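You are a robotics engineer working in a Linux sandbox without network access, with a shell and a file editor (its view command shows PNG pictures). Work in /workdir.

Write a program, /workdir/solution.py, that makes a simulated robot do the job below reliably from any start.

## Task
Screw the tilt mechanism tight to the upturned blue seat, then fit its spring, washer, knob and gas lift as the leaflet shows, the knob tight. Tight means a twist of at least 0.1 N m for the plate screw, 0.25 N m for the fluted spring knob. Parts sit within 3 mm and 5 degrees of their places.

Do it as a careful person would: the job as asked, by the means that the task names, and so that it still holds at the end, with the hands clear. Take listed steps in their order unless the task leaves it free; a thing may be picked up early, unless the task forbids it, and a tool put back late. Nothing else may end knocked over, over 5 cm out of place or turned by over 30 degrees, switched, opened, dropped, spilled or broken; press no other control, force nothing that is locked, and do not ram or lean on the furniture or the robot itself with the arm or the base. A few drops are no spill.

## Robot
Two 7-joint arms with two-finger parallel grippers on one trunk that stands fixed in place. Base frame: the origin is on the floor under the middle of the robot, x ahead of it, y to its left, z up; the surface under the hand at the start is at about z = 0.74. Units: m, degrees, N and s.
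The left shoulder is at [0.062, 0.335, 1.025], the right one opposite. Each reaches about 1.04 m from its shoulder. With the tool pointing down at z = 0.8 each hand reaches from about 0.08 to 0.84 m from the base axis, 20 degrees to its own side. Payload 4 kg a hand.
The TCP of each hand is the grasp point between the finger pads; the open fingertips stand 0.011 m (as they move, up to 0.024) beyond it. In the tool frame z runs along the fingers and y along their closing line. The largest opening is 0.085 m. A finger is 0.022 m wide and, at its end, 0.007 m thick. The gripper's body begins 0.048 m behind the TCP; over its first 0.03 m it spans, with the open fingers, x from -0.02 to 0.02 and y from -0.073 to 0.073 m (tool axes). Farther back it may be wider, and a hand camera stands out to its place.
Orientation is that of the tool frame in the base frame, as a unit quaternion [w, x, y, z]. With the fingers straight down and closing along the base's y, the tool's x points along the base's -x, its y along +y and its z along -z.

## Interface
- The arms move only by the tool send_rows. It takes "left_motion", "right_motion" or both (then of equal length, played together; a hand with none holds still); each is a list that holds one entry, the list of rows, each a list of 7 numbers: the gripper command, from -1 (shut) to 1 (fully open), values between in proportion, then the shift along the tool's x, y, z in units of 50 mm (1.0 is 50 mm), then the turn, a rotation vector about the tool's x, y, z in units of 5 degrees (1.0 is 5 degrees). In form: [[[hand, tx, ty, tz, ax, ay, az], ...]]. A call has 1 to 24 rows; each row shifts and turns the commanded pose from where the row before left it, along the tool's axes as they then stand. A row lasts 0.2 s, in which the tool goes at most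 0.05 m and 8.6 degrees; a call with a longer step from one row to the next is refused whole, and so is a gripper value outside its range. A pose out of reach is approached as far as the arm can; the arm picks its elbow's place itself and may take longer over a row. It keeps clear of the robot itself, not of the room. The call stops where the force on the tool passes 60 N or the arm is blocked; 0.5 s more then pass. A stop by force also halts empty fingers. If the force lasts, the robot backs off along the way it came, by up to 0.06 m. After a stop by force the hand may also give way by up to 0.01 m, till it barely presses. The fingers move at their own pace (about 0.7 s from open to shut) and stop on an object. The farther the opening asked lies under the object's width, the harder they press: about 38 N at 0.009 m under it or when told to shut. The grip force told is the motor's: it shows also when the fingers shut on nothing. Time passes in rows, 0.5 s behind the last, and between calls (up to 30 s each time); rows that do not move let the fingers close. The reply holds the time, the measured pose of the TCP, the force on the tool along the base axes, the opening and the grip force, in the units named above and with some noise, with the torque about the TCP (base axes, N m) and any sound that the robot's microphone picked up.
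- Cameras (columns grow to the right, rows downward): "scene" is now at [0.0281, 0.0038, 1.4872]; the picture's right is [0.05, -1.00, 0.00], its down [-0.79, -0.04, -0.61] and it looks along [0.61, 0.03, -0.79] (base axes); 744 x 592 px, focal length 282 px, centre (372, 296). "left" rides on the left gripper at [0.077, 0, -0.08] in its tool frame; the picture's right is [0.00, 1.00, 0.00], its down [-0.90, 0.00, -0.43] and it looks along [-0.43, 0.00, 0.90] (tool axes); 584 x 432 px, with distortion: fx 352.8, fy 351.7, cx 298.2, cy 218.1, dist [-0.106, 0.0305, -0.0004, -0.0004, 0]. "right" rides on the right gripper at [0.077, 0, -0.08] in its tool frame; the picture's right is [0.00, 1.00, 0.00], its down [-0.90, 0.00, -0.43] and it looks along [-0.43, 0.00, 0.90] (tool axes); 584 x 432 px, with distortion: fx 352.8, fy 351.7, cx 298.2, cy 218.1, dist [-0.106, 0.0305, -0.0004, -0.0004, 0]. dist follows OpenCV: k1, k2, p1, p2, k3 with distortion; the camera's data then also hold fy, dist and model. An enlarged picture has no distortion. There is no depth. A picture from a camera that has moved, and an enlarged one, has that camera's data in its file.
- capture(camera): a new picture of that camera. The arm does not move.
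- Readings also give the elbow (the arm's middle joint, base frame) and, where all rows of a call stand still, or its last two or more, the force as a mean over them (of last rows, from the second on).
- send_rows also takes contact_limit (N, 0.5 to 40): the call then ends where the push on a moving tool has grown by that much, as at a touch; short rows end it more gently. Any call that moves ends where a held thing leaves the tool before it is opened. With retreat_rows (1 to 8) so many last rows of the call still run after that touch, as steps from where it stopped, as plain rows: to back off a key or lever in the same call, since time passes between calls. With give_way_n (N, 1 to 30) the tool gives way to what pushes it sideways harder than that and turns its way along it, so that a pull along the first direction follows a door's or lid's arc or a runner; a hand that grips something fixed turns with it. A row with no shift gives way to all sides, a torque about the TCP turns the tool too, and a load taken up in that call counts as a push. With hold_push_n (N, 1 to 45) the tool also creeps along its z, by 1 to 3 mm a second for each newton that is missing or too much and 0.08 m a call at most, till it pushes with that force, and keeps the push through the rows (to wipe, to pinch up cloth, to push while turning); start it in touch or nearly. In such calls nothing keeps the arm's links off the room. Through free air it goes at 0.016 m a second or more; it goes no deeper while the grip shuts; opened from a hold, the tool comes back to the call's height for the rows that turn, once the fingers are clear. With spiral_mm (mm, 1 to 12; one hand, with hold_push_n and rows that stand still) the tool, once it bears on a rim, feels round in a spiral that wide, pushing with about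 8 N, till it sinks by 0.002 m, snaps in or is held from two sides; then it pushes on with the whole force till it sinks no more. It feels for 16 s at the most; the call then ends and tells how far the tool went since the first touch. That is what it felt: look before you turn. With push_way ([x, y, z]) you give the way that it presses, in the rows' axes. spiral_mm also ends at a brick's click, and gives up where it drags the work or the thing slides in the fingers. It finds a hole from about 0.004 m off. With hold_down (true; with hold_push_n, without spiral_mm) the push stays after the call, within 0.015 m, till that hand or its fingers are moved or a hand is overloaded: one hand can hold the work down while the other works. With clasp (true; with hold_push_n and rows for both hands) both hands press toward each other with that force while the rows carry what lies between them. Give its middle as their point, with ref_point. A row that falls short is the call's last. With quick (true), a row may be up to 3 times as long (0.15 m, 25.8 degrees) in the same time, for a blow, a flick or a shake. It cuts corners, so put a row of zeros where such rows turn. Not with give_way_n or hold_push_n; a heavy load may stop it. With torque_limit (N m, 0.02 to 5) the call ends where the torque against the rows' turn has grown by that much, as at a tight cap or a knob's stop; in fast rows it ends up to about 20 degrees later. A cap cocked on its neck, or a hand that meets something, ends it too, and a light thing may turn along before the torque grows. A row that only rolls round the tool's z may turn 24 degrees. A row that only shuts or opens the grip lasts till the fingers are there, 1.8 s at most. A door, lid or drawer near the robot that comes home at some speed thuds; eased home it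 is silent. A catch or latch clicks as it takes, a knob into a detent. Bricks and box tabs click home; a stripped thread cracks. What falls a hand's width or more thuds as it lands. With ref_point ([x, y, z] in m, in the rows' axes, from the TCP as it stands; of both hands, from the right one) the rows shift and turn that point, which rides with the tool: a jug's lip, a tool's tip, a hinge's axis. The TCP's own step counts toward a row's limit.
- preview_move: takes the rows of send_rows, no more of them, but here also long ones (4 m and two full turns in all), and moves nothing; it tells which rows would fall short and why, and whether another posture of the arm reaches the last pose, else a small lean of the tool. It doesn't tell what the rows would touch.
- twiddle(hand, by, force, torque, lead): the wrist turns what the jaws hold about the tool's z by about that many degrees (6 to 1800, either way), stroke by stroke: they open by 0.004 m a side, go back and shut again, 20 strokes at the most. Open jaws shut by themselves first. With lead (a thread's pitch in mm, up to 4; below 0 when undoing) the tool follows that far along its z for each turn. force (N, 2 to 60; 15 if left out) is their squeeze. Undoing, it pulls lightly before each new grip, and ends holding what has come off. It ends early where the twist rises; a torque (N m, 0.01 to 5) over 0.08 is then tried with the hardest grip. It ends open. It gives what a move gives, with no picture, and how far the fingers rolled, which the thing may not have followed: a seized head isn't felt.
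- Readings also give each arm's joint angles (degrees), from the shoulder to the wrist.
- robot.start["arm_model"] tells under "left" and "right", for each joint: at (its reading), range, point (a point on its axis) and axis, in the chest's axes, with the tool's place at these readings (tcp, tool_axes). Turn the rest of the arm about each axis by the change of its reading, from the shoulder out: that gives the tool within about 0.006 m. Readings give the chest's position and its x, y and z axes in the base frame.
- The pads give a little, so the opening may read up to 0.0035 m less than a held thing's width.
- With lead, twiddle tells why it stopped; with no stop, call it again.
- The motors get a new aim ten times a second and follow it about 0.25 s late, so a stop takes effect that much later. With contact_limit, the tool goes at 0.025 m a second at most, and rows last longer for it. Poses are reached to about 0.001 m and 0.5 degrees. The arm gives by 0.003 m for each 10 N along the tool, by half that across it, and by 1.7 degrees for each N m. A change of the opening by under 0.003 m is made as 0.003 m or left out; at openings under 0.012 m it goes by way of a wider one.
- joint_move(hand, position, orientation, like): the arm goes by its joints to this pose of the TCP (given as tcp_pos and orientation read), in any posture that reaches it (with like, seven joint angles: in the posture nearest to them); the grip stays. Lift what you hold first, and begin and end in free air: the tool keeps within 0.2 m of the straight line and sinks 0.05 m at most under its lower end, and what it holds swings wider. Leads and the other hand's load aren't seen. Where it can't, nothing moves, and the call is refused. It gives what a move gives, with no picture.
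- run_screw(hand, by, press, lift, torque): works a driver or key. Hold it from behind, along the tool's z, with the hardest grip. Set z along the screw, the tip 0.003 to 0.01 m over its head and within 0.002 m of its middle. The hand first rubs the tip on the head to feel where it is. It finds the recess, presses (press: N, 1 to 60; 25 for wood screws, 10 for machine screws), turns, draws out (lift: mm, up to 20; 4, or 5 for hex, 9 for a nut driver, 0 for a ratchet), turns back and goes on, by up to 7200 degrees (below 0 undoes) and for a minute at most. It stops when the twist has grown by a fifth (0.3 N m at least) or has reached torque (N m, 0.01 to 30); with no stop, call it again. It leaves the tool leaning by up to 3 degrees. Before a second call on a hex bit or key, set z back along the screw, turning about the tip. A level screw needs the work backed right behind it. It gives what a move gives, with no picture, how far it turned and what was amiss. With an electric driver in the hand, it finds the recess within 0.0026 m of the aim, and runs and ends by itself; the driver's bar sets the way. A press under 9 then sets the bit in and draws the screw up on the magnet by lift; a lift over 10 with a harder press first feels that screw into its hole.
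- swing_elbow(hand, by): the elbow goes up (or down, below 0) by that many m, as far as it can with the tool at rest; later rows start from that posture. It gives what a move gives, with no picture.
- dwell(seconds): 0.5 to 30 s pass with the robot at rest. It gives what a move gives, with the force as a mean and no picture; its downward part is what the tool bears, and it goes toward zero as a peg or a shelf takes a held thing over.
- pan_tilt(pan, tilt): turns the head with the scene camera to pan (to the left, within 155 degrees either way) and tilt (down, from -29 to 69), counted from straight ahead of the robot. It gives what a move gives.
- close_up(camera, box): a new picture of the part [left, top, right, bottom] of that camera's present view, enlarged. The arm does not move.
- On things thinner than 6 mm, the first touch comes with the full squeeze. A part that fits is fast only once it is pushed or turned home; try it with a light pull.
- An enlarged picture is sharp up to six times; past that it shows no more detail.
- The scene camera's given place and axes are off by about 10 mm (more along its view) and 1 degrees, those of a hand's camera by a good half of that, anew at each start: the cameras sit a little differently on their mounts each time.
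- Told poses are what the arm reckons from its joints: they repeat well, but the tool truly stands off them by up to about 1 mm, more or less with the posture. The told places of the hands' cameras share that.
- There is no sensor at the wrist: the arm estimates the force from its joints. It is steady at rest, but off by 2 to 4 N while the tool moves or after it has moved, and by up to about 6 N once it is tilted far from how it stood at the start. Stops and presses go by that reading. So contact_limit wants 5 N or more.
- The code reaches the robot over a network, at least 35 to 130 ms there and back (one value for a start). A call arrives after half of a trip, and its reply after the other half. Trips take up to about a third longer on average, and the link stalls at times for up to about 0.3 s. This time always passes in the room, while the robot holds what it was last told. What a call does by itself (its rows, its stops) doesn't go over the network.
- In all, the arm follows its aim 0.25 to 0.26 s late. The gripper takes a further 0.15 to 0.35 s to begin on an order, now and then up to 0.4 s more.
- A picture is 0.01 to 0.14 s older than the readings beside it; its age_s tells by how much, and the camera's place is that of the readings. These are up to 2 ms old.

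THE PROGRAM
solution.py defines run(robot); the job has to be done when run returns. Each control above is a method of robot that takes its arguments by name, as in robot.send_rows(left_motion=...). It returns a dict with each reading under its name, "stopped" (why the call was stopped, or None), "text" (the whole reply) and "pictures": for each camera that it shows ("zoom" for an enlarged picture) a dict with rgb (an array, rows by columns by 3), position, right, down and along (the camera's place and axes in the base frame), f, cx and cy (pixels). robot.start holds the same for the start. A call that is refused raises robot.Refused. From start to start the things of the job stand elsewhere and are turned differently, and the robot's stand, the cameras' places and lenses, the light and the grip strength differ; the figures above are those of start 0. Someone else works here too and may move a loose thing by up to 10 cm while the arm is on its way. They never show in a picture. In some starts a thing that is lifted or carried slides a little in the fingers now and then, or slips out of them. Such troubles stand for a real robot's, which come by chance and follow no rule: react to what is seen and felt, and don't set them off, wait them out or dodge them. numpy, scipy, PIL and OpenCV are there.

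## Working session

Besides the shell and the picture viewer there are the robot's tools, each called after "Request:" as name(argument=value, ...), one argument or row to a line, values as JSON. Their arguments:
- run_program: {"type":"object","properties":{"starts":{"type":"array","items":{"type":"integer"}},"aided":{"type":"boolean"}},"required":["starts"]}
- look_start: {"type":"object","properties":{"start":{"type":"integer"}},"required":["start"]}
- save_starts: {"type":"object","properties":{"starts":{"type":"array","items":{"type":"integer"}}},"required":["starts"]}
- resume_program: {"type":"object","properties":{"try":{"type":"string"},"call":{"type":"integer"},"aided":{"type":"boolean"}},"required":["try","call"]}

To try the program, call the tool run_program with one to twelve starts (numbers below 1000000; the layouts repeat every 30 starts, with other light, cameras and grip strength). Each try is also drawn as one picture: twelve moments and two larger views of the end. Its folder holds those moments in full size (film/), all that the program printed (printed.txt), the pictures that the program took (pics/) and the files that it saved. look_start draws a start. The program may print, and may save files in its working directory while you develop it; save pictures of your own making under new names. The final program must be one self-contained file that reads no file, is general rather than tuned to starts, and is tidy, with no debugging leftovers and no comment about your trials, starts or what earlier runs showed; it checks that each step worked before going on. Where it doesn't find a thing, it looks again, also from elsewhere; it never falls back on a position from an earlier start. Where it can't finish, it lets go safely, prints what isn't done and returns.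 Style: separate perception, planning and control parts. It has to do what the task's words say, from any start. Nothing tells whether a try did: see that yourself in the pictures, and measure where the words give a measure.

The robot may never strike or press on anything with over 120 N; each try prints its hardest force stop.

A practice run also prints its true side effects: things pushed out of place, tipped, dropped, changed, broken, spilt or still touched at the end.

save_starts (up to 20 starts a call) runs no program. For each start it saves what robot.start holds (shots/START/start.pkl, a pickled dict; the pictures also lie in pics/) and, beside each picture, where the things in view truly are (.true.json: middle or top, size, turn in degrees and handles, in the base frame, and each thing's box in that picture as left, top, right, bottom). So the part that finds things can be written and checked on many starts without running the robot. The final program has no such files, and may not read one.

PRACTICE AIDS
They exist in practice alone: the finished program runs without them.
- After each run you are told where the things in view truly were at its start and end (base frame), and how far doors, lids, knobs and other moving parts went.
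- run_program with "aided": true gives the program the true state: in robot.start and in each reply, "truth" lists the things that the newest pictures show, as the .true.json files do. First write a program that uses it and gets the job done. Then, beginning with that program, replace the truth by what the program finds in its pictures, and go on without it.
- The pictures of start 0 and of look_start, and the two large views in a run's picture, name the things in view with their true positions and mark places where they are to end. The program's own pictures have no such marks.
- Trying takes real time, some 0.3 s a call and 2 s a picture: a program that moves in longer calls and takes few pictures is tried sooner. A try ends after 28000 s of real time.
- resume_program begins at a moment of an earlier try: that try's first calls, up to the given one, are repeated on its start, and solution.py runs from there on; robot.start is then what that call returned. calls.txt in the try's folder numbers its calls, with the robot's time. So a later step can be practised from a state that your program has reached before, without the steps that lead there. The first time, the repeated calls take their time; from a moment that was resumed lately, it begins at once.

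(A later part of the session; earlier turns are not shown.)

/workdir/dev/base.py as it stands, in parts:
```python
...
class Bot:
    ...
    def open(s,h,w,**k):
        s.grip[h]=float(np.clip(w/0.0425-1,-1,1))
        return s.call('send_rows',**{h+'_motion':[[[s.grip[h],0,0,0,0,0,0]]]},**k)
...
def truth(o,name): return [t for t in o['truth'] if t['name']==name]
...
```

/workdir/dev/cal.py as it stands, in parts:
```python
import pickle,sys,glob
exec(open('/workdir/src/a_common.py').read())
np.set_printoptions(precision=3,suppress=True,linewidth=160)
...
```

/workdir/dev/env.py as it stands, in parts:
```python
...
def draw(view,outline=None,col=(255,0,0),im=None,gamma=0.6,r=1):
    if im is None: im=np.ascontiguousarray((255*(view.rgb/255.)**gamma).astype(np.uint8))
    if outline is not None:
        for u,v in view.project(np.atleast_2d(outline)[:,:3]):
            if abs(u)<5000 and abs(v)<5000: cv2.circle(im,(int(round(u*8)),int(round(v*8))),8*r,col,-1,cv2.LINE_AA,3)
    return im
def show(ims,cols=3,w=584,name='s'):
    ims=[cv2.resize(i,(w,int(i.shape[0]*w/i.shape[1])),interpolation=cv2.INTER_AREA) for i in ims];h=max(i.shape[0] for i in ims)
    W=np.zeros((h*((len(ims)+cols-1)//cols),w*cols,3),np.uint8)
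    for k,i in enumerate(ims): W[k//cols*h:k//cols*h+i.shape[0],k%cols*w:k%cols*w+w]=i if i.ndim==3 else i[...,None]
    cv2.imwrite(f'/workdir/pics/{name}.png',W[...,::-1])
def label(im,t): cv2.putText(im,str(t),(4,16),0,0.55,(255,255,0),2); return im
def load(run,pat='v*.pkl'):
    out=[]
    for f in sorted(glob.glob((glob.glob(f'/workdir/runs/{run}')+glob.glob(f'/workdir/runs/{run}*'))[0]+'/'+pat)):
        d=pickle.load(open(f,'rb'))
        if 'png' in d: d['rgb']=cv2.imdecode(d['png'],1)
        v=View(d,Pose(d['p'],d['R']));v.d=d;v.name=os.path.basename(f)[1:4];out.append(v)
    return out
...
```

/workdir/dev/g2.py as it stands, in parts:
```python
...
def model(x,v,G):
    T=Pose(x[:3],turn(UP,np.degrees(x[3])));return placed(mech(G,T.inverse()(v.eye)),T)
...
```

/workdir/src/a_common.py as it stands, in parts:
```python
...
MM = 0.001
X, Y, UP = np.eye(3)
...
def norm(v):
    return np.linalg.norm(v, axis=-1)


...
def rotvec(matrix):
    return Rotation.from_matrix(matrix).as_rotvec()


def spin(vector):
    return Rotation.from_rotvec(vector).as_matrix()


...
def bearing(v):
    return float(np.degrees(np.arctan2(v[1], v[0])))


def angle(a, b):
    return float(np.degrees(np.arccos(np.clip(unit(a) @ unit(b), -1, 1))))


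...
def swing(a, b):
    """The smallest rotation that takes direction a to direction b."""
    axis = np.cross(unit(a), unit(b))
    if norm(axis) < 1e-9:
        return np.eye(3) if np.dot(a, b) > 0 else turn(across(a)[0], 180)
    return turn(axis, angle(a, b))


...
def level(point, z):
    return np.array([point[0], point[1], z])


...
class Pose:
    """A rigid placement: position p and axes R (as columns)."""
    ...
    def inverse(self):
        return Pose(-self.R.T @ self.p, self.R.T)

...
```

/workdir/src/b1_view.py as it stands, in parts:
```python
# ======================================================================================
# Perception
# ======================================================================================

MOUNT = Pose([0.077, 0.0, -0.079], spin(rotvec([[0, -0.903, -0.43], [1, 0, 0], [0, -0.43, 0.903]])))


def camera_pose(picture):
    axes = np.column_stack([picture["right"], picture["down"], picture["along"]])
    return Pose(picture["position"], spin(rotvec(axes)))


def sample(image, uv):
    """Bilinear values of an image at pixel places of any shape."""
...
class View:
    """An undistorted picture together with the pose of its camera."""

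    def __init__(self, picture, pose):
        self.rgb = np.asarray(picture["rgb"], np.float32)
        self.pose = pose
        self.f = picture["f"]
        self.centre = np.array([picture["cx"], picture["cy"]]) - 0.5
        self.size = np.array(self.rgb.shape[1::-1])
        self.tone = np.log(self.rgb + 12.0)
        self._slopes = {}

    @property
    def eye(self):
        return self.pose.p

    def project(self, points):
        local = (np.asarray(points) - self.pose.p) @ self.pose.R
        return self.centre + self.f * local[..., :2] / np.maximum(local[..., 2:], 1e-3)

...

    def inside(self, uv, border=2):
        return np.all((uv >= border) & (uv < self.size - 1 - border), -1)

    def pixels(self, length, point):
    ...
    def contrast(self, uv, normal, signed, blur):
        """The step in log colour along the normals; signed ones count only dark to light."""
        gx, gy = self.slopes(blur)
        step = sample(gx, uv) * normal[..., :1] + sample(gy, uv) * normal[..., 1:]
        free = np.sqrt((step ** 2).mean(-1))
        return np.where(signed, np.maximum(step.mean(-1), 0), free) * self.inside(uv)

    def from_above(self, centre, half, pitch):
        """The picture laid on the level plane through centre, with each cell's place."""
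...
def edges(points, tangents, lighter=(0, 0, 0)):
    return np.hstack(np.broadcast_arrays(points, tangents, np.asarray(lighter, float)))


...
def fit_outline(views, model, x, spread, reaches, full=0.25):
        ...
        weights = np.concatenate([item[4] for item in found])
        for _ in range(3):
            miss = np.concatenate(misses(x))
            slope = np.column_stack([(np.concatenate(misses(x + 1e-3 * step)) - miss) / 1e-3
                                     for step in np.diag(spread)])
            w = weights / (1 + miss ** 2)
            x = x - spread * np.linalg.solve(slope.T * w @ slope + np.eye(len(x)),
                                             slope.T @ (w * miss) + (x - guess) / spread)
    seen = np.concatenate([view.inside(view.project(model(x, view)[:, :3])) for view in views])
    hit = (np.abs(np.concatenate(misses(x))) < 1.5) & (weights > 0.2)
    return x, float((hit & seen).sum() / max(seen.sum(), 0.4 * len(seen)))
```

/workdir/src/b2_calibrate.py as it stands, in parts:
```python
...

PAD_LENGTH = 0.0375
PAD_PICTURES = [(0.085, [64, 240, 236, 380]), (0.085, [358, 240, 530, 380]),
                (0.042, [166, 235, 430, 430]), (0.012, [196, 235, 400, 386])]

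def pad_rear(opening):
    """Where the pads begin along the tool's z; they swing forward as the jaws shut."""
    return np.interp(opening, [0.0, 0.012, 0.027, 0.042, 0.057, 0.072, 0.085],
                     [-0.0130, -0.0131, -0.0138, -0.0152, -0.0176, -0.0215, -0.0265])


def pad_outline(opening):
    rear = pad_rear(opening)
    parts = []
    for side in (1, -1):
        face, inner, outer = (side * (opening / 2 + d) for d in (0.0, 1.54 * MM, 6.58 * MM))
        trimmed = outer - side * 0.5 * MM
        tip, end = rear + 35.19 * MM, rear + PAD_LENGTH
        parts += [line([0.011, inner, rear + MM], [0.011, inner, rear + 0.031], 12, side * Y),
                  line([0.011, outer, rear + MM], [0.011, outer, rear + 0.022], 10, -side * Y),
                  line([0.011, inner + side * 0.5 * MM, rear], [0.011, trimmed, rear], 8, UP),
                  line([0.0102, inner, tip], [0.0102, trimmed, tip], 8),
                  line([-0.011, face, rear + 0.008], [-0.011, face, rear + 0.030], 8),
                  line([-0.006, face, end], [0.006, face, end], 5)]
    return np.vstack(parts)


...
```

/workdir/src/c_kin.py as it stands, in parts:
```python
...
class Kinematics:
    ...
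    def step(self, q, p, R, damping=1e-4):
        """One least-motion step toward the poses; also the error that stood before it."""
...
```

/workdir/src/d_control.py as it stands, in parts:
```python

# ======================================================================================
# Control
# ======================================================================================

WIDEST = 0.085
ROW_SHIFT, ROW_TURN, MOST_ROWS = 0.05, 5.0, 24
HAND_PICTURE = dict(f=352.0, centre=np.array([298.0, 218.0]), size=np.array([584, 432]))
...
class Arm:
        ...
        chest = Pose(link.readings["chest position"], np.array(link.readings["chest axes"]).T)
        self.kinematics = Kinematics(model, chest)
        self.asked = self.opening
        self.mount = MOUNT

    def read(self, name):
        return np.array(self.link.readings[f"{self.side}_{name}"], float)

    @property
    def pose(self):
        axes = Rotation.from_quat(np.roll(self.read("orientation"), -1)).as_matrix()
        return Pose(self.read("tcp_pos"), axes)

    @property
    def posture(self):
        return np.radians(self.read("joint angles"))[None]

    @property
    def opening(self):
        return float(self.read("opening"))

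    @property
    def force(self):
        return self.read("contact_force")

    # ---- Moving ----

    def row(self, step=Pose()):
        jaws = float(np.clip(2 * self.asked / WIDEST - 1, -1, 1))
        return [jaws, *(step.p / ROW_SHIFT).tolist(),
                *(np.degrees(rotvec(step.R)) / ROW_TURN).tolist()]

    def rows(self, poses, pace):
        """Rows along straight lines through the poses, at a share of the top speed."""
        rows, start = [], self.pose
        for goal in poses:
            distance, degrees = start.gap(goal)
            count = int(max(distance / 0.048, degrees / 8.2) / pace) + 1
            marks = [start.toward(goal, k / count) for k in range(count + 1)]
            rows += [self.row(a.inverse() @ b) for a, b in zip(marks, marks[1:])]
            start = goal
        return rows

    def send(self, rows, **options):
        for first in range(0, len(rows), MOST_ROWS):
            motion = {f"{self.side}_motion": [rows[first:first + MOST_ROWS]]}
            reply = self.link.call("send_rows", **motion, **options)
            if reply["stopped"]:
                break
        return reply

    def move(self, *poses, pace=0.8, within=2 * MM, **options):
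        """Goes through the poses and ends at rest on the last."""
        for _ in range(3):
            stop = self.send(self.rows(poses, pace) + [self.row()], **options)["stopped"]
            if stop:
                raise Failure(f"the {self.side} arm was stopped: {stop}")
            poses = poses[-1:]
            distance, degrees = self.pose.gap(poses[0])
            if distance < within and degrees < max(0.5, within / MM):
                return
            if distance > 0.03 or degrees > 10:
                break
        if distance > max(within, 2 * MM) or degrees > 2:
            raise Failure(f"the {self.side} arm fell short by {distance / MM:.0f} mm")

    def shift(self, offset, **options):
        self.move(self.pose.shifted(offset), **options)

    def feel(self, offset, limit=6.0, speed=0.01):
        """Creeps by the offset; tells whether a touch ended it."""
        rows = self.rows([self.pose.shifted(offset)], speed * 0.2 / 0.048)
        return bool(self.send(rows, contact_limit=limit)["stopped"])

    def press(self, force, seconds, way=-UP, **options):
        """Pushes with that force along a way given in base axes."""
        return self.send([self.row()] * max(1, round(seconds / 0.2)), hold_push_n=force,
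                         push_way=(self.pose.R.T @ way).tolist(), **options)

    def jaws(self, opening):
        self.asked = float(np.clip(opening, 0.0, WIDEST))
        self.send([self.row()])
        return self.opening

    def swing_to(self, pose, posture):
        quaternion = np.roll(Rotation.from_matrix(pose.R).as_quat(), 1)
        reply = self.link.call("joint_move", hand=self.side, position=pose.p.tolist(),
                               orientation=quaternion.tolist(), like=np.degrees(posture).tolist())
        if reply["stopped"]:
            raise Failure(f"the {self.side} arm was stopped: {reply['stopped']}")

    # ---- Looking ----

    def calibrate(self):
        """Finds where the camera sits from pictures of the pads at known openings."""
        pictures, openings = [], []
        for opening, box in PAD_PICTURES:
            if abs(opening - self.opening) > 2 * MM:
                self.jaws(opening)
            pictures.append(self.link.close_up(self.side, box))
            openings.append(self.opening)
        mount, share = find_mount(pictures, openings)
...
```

View /workdir/pics/s.png

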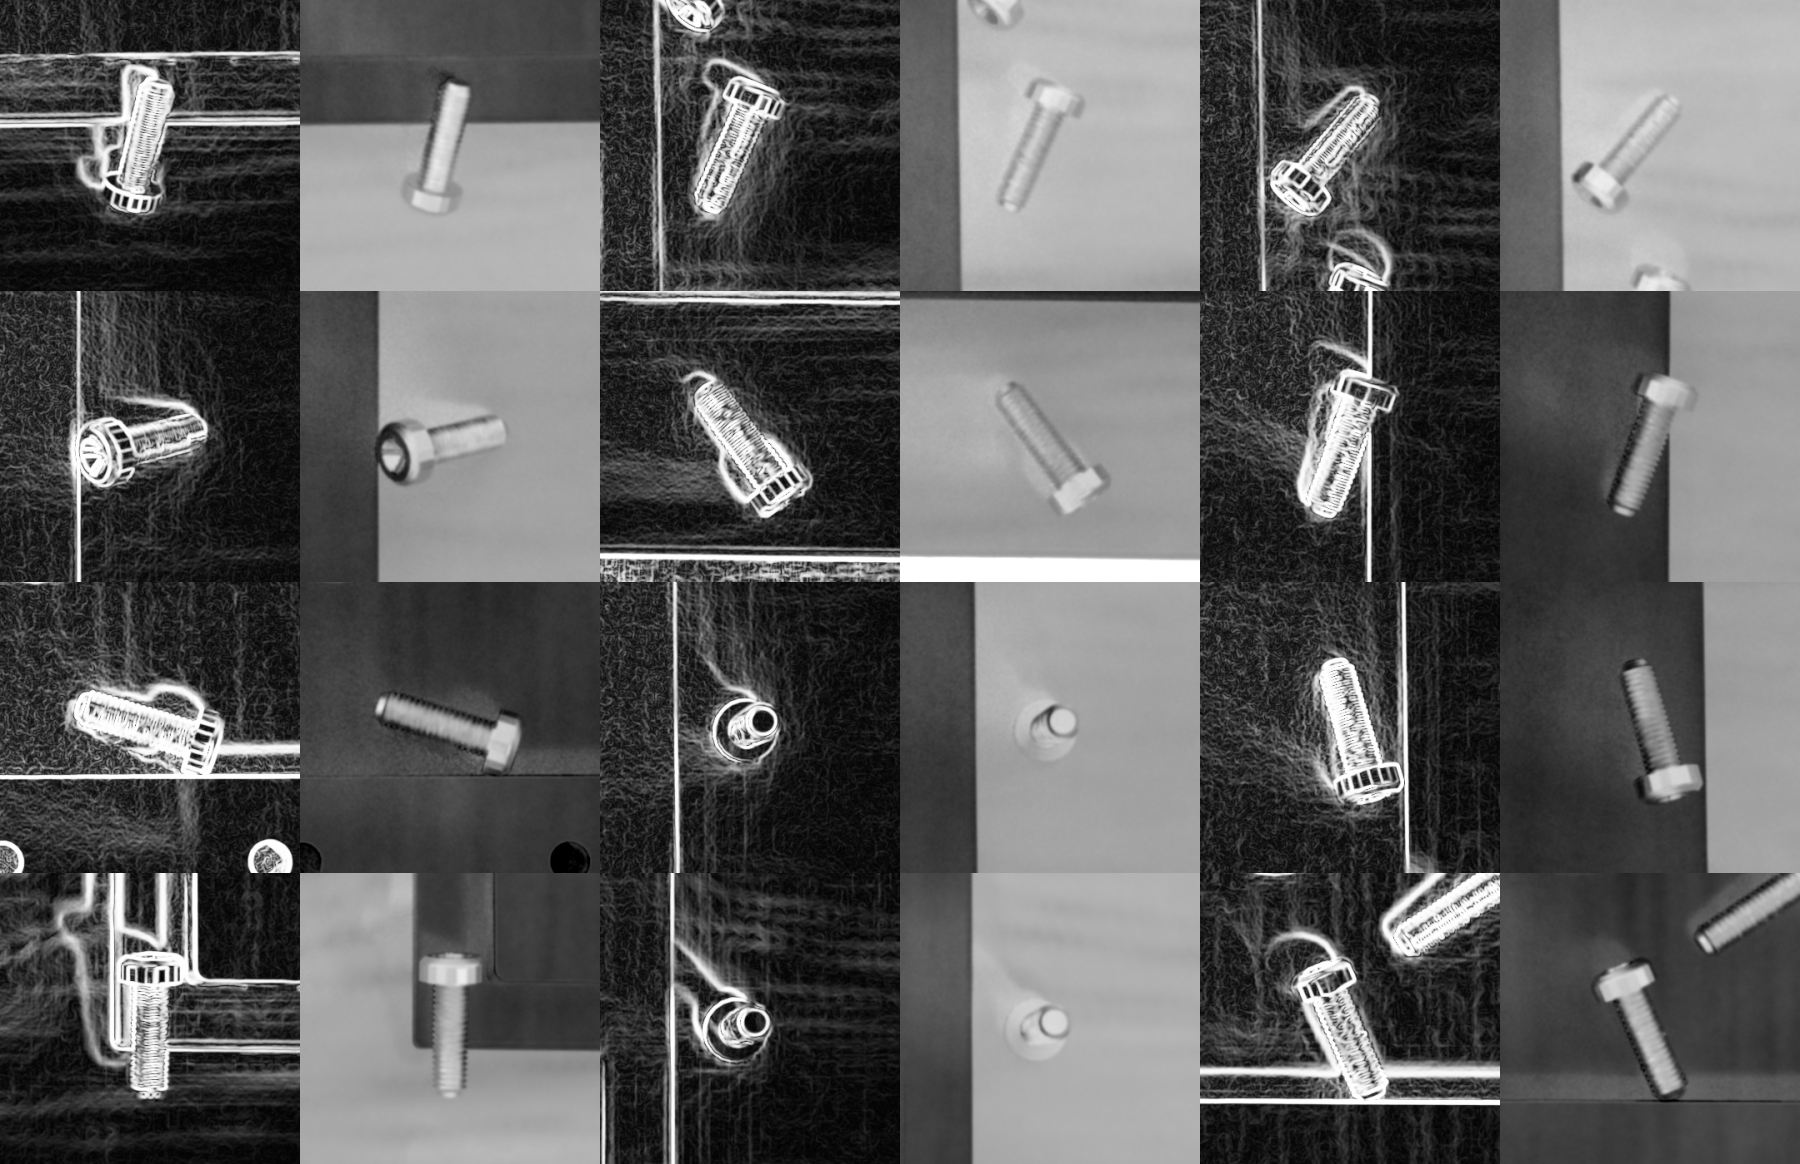

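View /workdir/pics/s2.png

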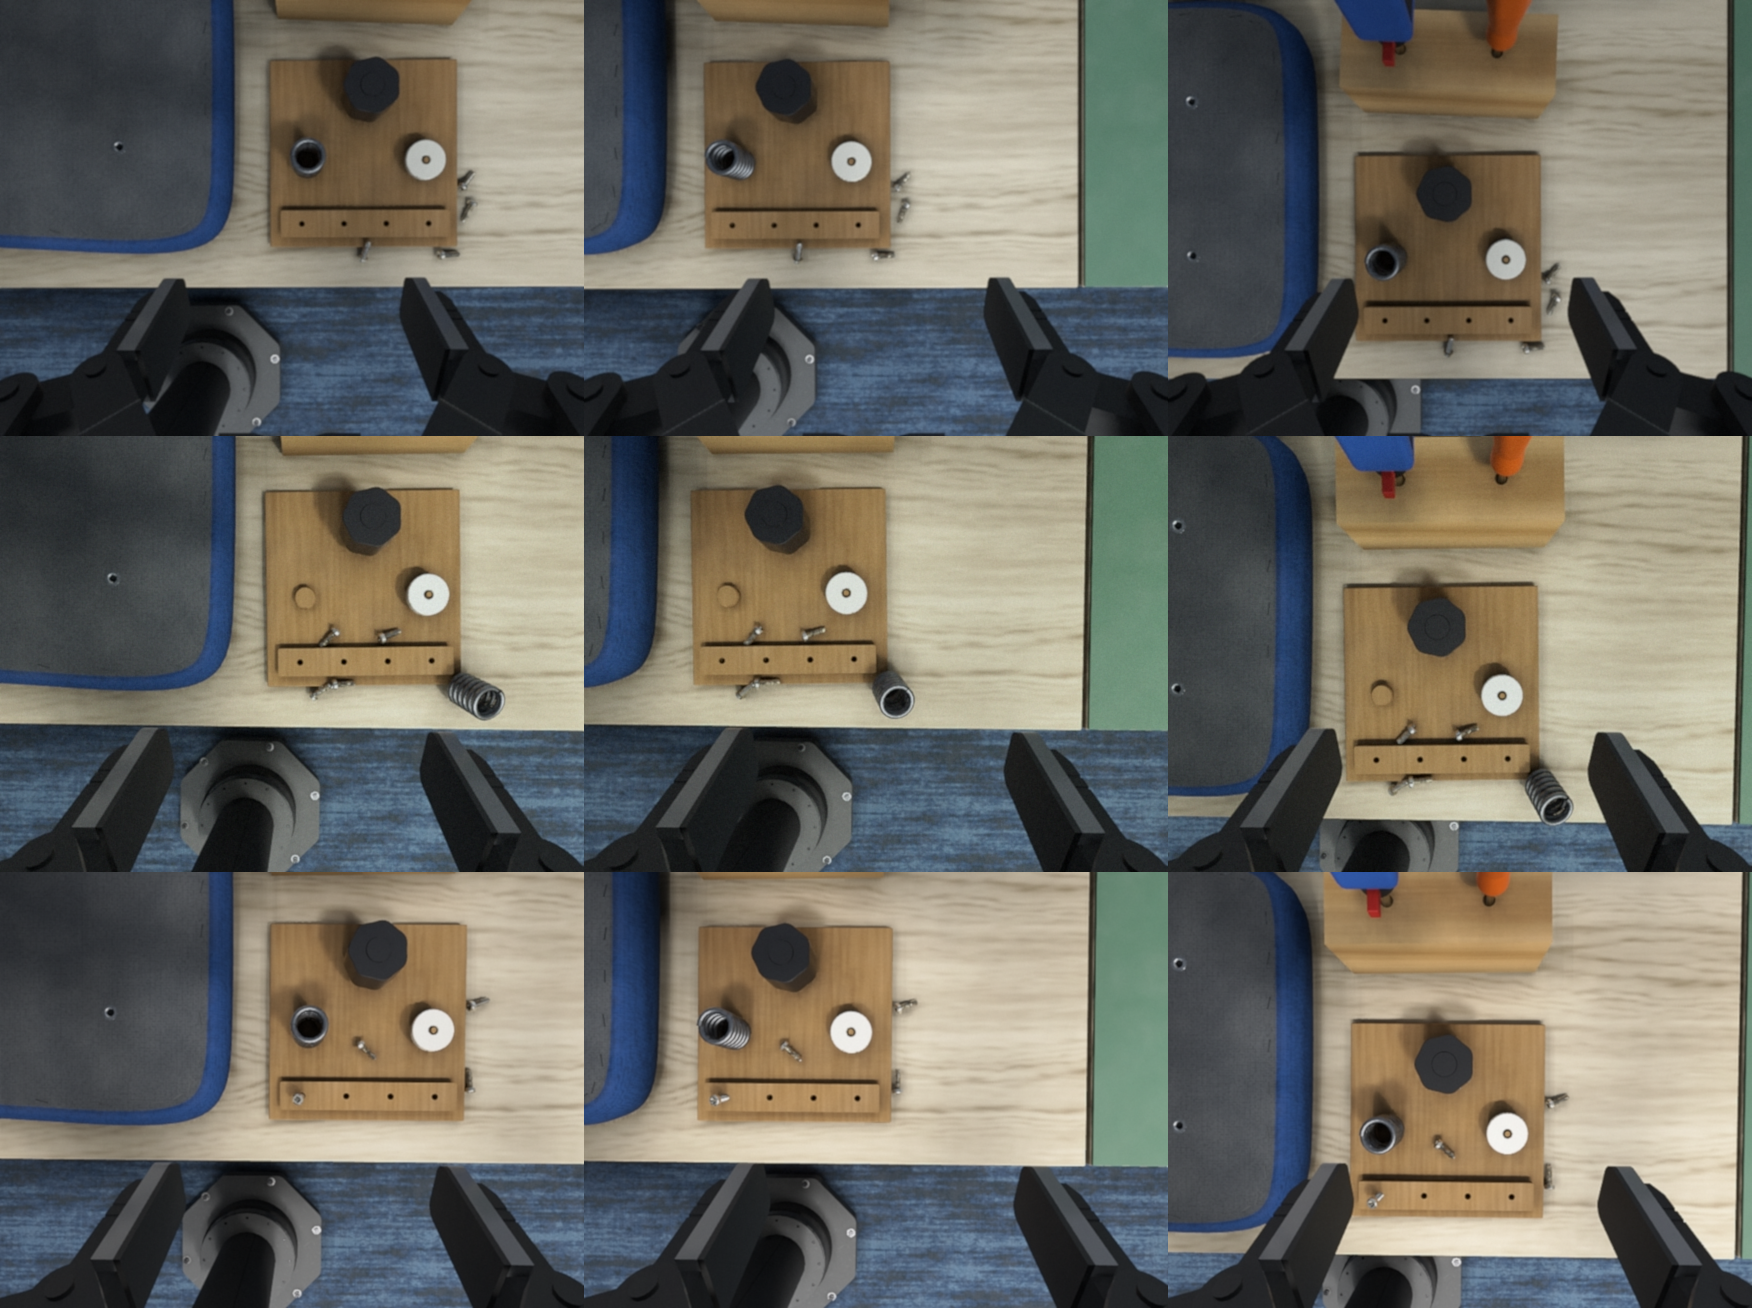

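```bash
cd /workdir && cat > /tmp/t.py <<'E'
exec(open('/workdir/dev/env.py').read())
ims=[]
for s,tags in ((3,('tilt spring','spring washer','fluted spring knob','driver','lift','mech')),(28,('tilt spring','fluted spring knob','driver')),(13,('tilt spring','lift','seat'))):
    V=load(f'022_start{s}')
    for t in tags: ims.append(label(draw([v for v in V if v.d['tag']==t][0],gamma=0.7),f'{s} {t}'))
show(ims,4,480)
T=pickle.load(open('runs/022_start3/truth.pkl','rb'))
for k in T: print({a:b for a,b in T[k][0].items() if a not in('box',)})
E
python3 /tmp/t.py | cut -c1-220
```

```text
{'name': 'blue task seat', 'centre': [0.648, 0.034, 0.767], 'size': [0.383, 0.348, 0.055], 'yaw': -90.0, 'tilt': 0, 'foot_top_z': [0.74, 0.795]}
{'name': 'small tilt mechanism', 'centre': [0.608, 0.367, 0.798], 'size': [0.204, 0.25, 0.098], 'yaw': -90.0, 'tilt': 0, 'foot_top_z': [0.749, 0.847]}
{'name': 'tilt spring', 'centre': [0.568, -0.231, 0.77], 'size': [0.035, 0.035, 0.042], 'yaw': -90.0, 'tilt': 0, 'foot_top_z': [0.749, 0.791]}
{'name': 'spring washer', 'centre': [0.568, -0.351, 0.762], 'size': [0.04, 0.04, 0.007], 'yaw': -90.0, 'tilt': 0, 'foot_top_z': [0.759, 0.766]}
{'name': 'short gas lift', 'centre': [0.753, 0.314, 0.871], 'size': [0.05, 0.05, 0.245], 'yaw': -90.0, 'tilt': 0, 'foot_top_z': [0.749, 0.994]}
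{'name': 'plate screw', 'centre': [0.466, -0.234, 0.744], 'size': [0.011, 0.011, 0.024], 'yaw': -51.0, 'tilt': 82, 'foot_top_z': [0.736, 0.752]}
{'name': 'fluted spring knob', 'centre': [0.651, -0.446, 0.766], 'size': [0.054, 0.054, 0.045], 'yaw': 3.0, 'tilt': 90, 'foot_top_z': [0.733, 0.799]}
{'name': 'knob board', 'centre': [0.578, -0.291, 0.753], 'size': [0.2, 0.2, 0.027], 'yaw': -90.0, 'tilt': 0, 'foot_top_z': [0.74, 0.767]}
{'name': 'electric cross screwdriver', 'centre': [0.756, -0.248, 0.899], 'size': [0.042, 0.042, 0.134], 'yaw': -90.0, 'tilt': 0, 'foot_top_z': [0.832, 0.966]}
{'name': 'way bar (green end pushed in: it drives in; red: o', 'centre': [0.752, -0.248, 0.848], 'moves': 'slides', 'axis': [-1.0, 0.0, -0.01], 'now': 0.005, 'shut_open': [-0.005, 0.005]}
{'name': 'cross screwdriver', 'centre': [0.757, -0.334, 0.841], 'size': [0.032, 0.028, 0.19], 'yaw': -90.0, 'tilt': 1, 'foot_top_z': [0.746, 0.936]}
{'name': 'electric cross screwdriver shaft', 'centre': [0.757, -0.248, 0.795], 'moves': 'turns', 'axis': [-0.01, 0.0, 1.0], 'pivot': [0.757, -0.248, 0.746], 'now': -0.1, 'shut_open': [0.0, 360.0]}
{'name': 'tool block', 'centre': [0.757, -0.291, 0.775], 'size': [0.19, 0.07, 0.07], 'yaw': -90.0, 'tilt': 0, 'foot_top_z': [0.74, 0.81]}
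{'name': 'mechanism board', 'centre': [0.638, 0.369, 0.764], 'size': [0.23, 0.33, 0.049], 'yaw': -90.0, 'tilt': 0, 'foot_top_z': [0.74, 0.789]}
{'name': 'seat leaflet', 'centre': [0.953, 0.035, 0.873], 'size': [0.42, 0.193, 0.265], 'yaw': -90.0, 'tilt': 0, 'foot_top_z': [0.74, 1.005]}
```

View /workdir/pics/s.png

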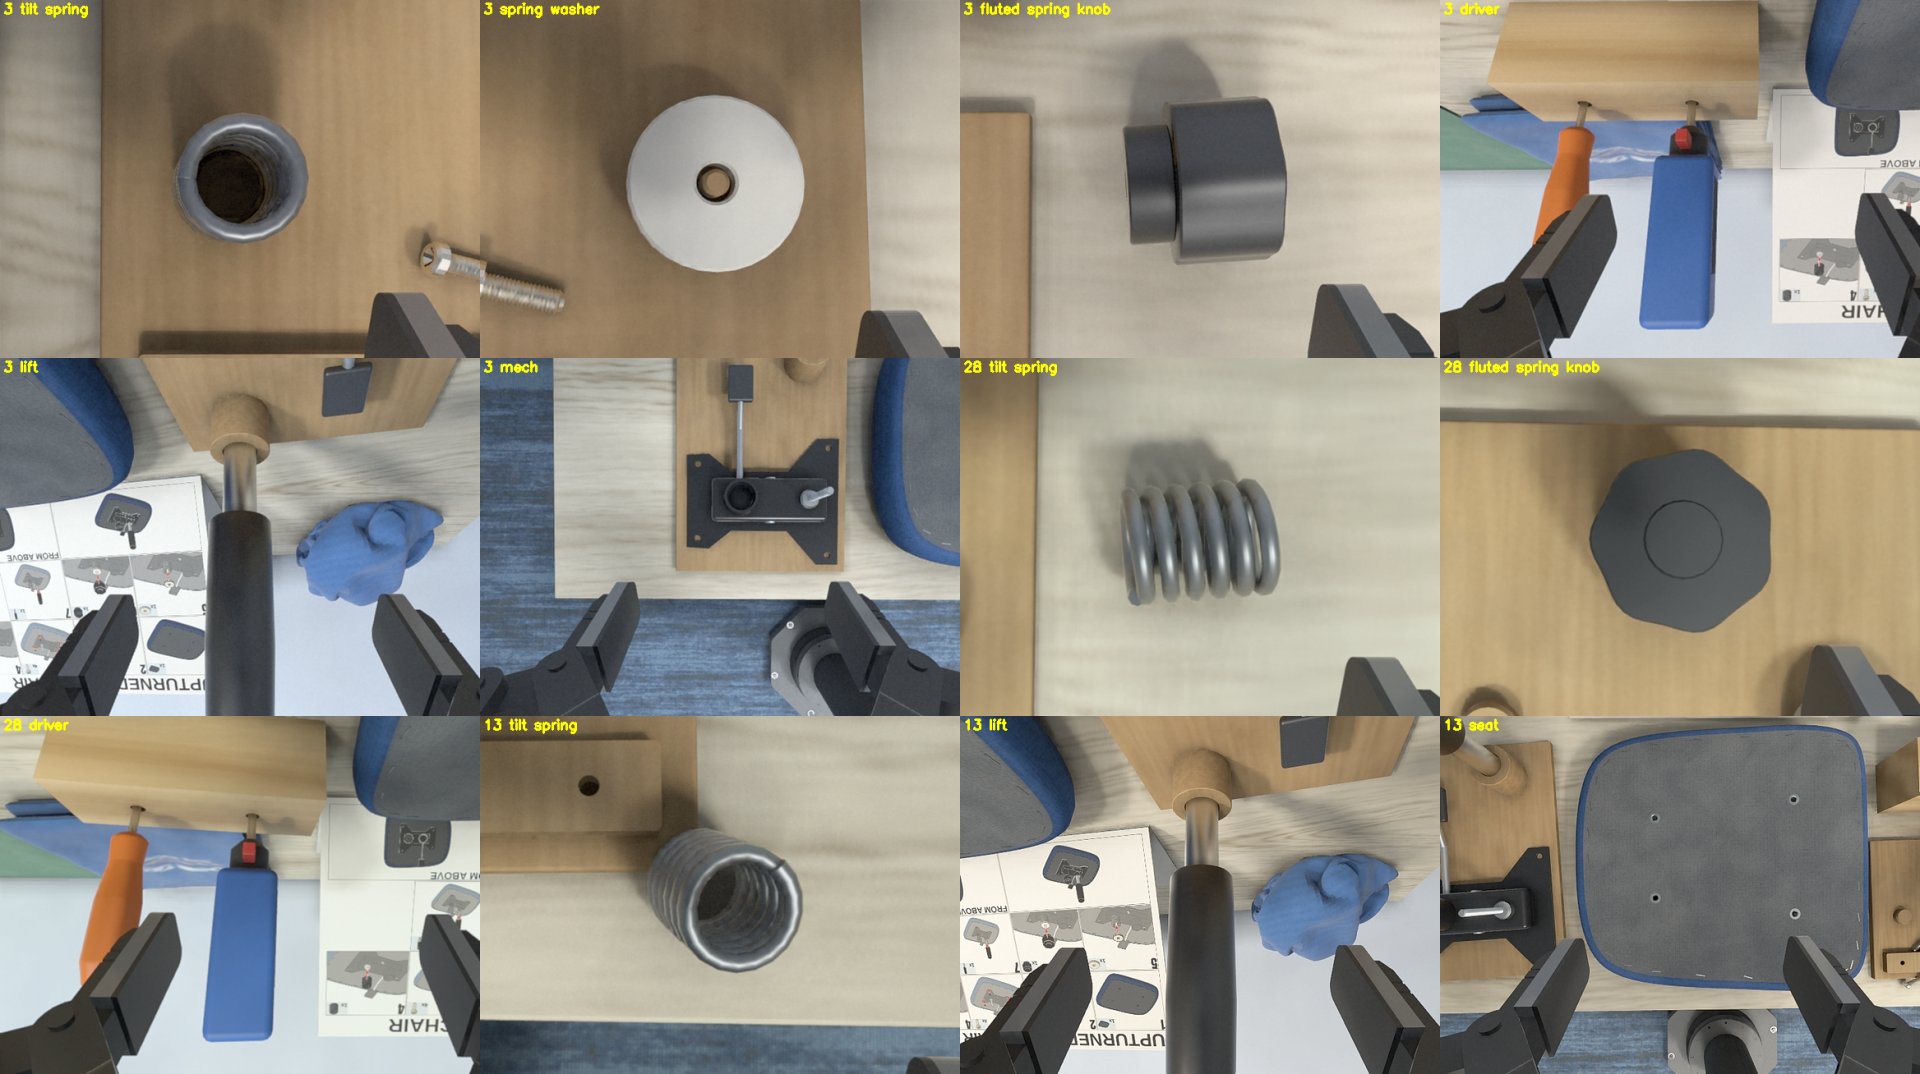

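```bash
cd /workdir && mkdir -p old && cp -r src old/src1 && python3 - <<'E'
s=open('src/a_common.py').read()
s=s.replace('''# ======================================================================================
# Perception''','''# XX''')
s=s.replace('''    @property
    def yaw(self):
        return bearing(self.R[:, 0])
''','''    @property
    def yaw(self):
        return bearing(self.R[:, 0])

    @property
    def tilt(self):
        return angle(self.axis, UP)

    def levelled(self):
        return Pose(self.p, swing(self.axis, UP) @ self.R)


# A shape is an array with a row for each of its solids: middle, axes, half sizes and the
# radius of the upright edges. Solids are entered in mm.

def block(x0, x1, y0, y1, z0, z1, rounding=0.0):
    low, high = np.array([[x0, y0, z0], [x1, y1, z1]]) * MM
    return np.r_[(low + high) / 2, np.eye(3).ravel(), np.abs(high - low) / 2, rounding * MM][None]


def drum(radius, z0, z1, x=0.0, y=0.0):
    return block(x - radius, x + radius, y - radius, y + radius, z0, z1, radius)


def joined(*shapes):
    return np.vstack([np.zeros((0, 16)), *shapes])


def moved(shape, pose):
    axes = pose.R @ shape[:, 3:12].reshape(-1, 3, 3)
    return np.hstack([pose(shape[:, :3]), axes.reshape(-1, 9), shape[:, 12:]])


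def distance(shape, points):
    """From each point to the nearest solid; below zero inside one."""
    flat = np.asarray(points, np.float32).reshape(-1, 3)
    nearest = np.full(len(flat), np.inf, np.float32)
    shape = shape.astype(np.float32)
    axes, rounding = shape[:, 3:12].reshape(-1, 3, 3).transpose(2, 0, 1), shape[:, 15:]
    for first in range(0, len(flat) if len(shape) else 0, 2000):
        chunk = flat[first:first + 2000].T
        x, y, z = (np.abs(way @ chunk - (way * shape[:, :3]).sum(1)[:, None]) - half[:, None]
                   for way, half in zip(axes, shape[:, 12:15].T))
        x, y = x + rounding, y + rounding
        side = (np.sqrt(np.maximum(x, 0) ** 2 + np.maximum(y, 0) ** 2)
                + np.minimum(np.maximum(x, y), 0) - rounding)
        nearest[first:first + 2000] = (np.sqrt(np.maximum(side, 0) ** 2 + np.maximum(z, 0) ** 2)
                                       + np.minimum(np.maximum(side, z), 0)).min(0)
    return nearest.reshape(np.shape(points)[:-1])


def skin(shape, spacing):
    """Points on the faces and edges of the solids, at most spacing apart."""
    parts = []
    for row in shape:
        half, rounding = row[12:15], row[15]
        ticks = [np.linspace(-h, h, int(2 * h / spacing) + 2) for h in half]
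        grid = np.array(list(itertools.product(*ticks)))
        grid = grid[(np.abs(grid) > half - 1e-9).any(1)]
        core = np.clip(grid[:, :2], rounding - half[:2], half[:2] - rounding)
        beyond = grid[:, :2] - core
        grid[:, :2] = core + beyond * np.minimum(rounding / (norm(beyond) + 1e-12), 1)[:, None]
        parts.append(Pose(row[:3], row[3:12].reshape(3, 3))(grid))
    return np.vstack(parts)


def hidden(shape, points, eye):
    """Whether the shape stands between the eye and each point."""
    steps = np.r_[np.geomspace(0.004, 0.12, 10), np.linspace(0.14, 0.95, 24)][:, None, None]
    return distance(shape, points + steps * (eye - points)).min(0) < -0.15 * MM


def height_at(shape, points):
    """The top of the highest level solid over or under each point."""
    top = np.zeros(np.shape(points)[:-1])
    for row in shape:
        over = distance(row[None], points * [1, 1, 0] + row[2] * UP) <= 0
        top = np.maximum(top, over * (row[2] + row[14]))
    return top


def grid(centre, half_x, half_y, pitch):
    """Places in a level rectangle, by rows and columns."""
    xs, ys = (np.arange(-round(h / pitch), round(h / pitch) + 1) * pitch for h in (half_x, half_y))
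    return centre + xs[:, None, None] * X + ys[None, :, None] * Y
''')
open('src/a_common.py','w').write(s)
E
cat > src/a2_shapes.py <<'E'


# ======================================================================================
# The hand and the things, as shapes
# ======================================================================================

TABLE = 0.74
WIDEST, PAD_LENGTH = 0.085, 0.0375
MOUNT = Pose([0.077, 0, -0.079], spin(rotvec([[0, -0.903, -0.43], [1, 0, 0], [0, -0.43, 0.903]])))


def pad_rear(opening):
    """Where the pads begin along the tool's z; they swing forward as the jaws shut."""
    return np.interp(opening, [0.0, 0.012, 0.027, 0.042, 0.057, 0.072, 0.085],
                     [-0.0130, -0.0131, -0.0138, -0.0152, -0.0176, -0.0215, -0.0265])


def finger_shapes(opening):
    """The pads, and the links behind them, in the tool frame."""
    gap, rear = opening / 2 / MM, pad_rear(opening) / MM
    wide = 45 + 28 * opening / WIDEST
    pads = [block(-11, 11, s * gap, s * (gap + 6.6), rear, rear + 37.5) for s in (1, -1)]
    links = [solid for s in (1, -1) for solid in (
        block(-8, 8, s * (gap + 5), s * (gap + 11), rear, rear + 20),
        block(-14, 14, s * (gap + 1), s * (gap + 22), rear - 22, rear),
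        block(-20, 20, s * gap * 0.6, s * wide, -85, -40))]
    return joined(*pads), joined(*links, block(-20, 20, -30, 30, -95, -48))


HAND_BODY = joined(drum(38, -175, -90), drum(48, -370, -175), block(-55, -30, -20, 20, -122, -80),
                   block(37, 98, -15, 15, -118, -80), block(37, 85, -46, 46, -175, -140))
E
python3 - <<'E'
s=open('/workdir/src/b1_view.py').read()
a=s.index('MOUNT = ');b=s.index('def camera_pose')
s=s[:a]+s[b:]
s=s.replace("# Perception\n# ======================================================================================\n\n","# Perception\n# ======================================================================================\n\nTONE = np.array([[1 / 3, 1 / 3, 1 / 3], [-1.0, 0.0, 1.0], [-0.5, 1.0, -0.5]], np.float32)\n\n\n")
s=s.replace('''    """An undistorted picture together with the pose of its camera."""

    def __init__(self, picture, pose):''','''    """An undistorted picture with the pose of its camera; fingers are masked out of it."""

    def __init__(self, picture, pose, fingers=()):''')
s=s.replace('''        self.tone = np.log(self.rgb + 12.0)
        self._slopes = {}
''','''        self.tone = np.log(self.rgb + 12.0) @ TONE.T
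        self._slopes = {}
        self.free = np.zeros(self.rgb.shape[:2], np.uint8)
        self.free[2:-2, 2:-2] = 1
        for solid in fingers:
            corners = self.project(skin(solid[None], 1.0)).clip(-20000, 20000)
            cv2.fillConvexPoly(self.free, cv2.convexHull(corners.astype(np.int32)), 0)
''')
s=s.replace('''    def inside(self, uv, border=2):
        return np.all((uv >= border) & (uv < self.size - 1 - border), -1)
''','''    def inside(self, uv):
        return sample(self.free, uv) > 0

    def shows(self, points):
        return self.inside(self.project(points))
''')
s=s.replace('''        free = np.sqrt((step ** 2).mean(-1))
        return np.where(signed, np.maximum(step.mean(-1), 0), free) * self.inside(uv)''','''        return np.where(signed, np.maximum(step[..., 0], 0), norm(step)) * self.inside(uv)''')
s=s.replace("view.inside(view.project(model(x, view)[:, :3]))","view.shows(model(x, view)[:, :3])")
open('/workdir/src/b1_view.py','w').write(s)
s=open('/workdir/src/b2_calibrate.py').read()
s=s.replace("PAD_LENGTH = 0.0375\n","")
a=s.index('def pad_rear');b=s.index('def pad_outline')
open('/workdir/src/b2_calibrate.py','w').write(s[:a]+s[b:])
s=open('/workdir/src/d_control.py').read()
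s=s.replace("WIDEST = 0.085\n","")
open('/workdir/src/d_control.py','w').write(s)
s=open('/workdir/dev/env.py').read()
s=s.replace("v=View(d,Pose(d['p'],d['R']));","v=View(d,Pose(d['p'],d['R']),fingers_of(d));")
s+='''
def fingers_of(d):
    if d.get('mount') is None: return ()
    T=Pose(d['p'],d['R'])@Pose(*d['mount']).inverse();r=d['readings']
    side=min(('left','right'),key=lambda h:norm(T.p-r[h+'_tcp_pos']))
    d['tool']=T;d['side']=side;d['opening']=r[side+'_opening']
    return moved(joined(*finger_shapes(r[side+'_opening'])),T)
def truth_of(run): return pickle.load(open(f'/workdir/runs/{run}/truth.pkl','rb'))
'''
open('/workdir/dev/env.py','w').write(s)
E
mv src/a_common.py src/a1_geometry.py
cat > /tmp/t.py <<'E'
exec(open('/workdir/dev/env.py').read())
V=load('022_start25');T=truth_of('022_start25')
ims=[]
kb=level(T['knob board'][0]['centre'],0.749);seat=level(T['blue task seat'][0]['centre'],0.795)
def rect(v,c,half,pitch=0.0005):
    im,pl,ok=v.from_above(c,half,pitch);im=np.ascontiguousarray((255*(im/255)**.7*np.where(ok,1,0.6)[...,None]).astype(np.uint8)[::-1,::-1])
    n=im.shape[0]
    for k in np.arange(-0.2,0.21,0.02):
        i=int(round(n//2+k/pitch))
        if 0<=i<n: im[i,::4]=(255,0,0);im[::4,i]=(255,0,0)
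    return im
S=[v for v in V if v.d['tag']=='survey']
V13=load('022_start13');T13=truth_of('022_start13')
ims=[rect(S[0],kb+[0,0,0.018],0.11,0.00025),rect([v for v in V if v.d['tag']=='seat'][1],seat-0.02*UP,0.22),
 rect([v for v in V if v.d['tag']=='mech'][0],level(np.array(T['small tilt mechanism'][0]['centre'])-[0.04,0,0],0.77),0.22),
 rect([v for v in V13 if v.d['tag']=='survey'][0],level(T13['knob board'][0]['centre'],0.757),0.11,0.00025)]
show(ims,2,881)
E
python3 /tmp/t.py
```

```text
(no output)
```

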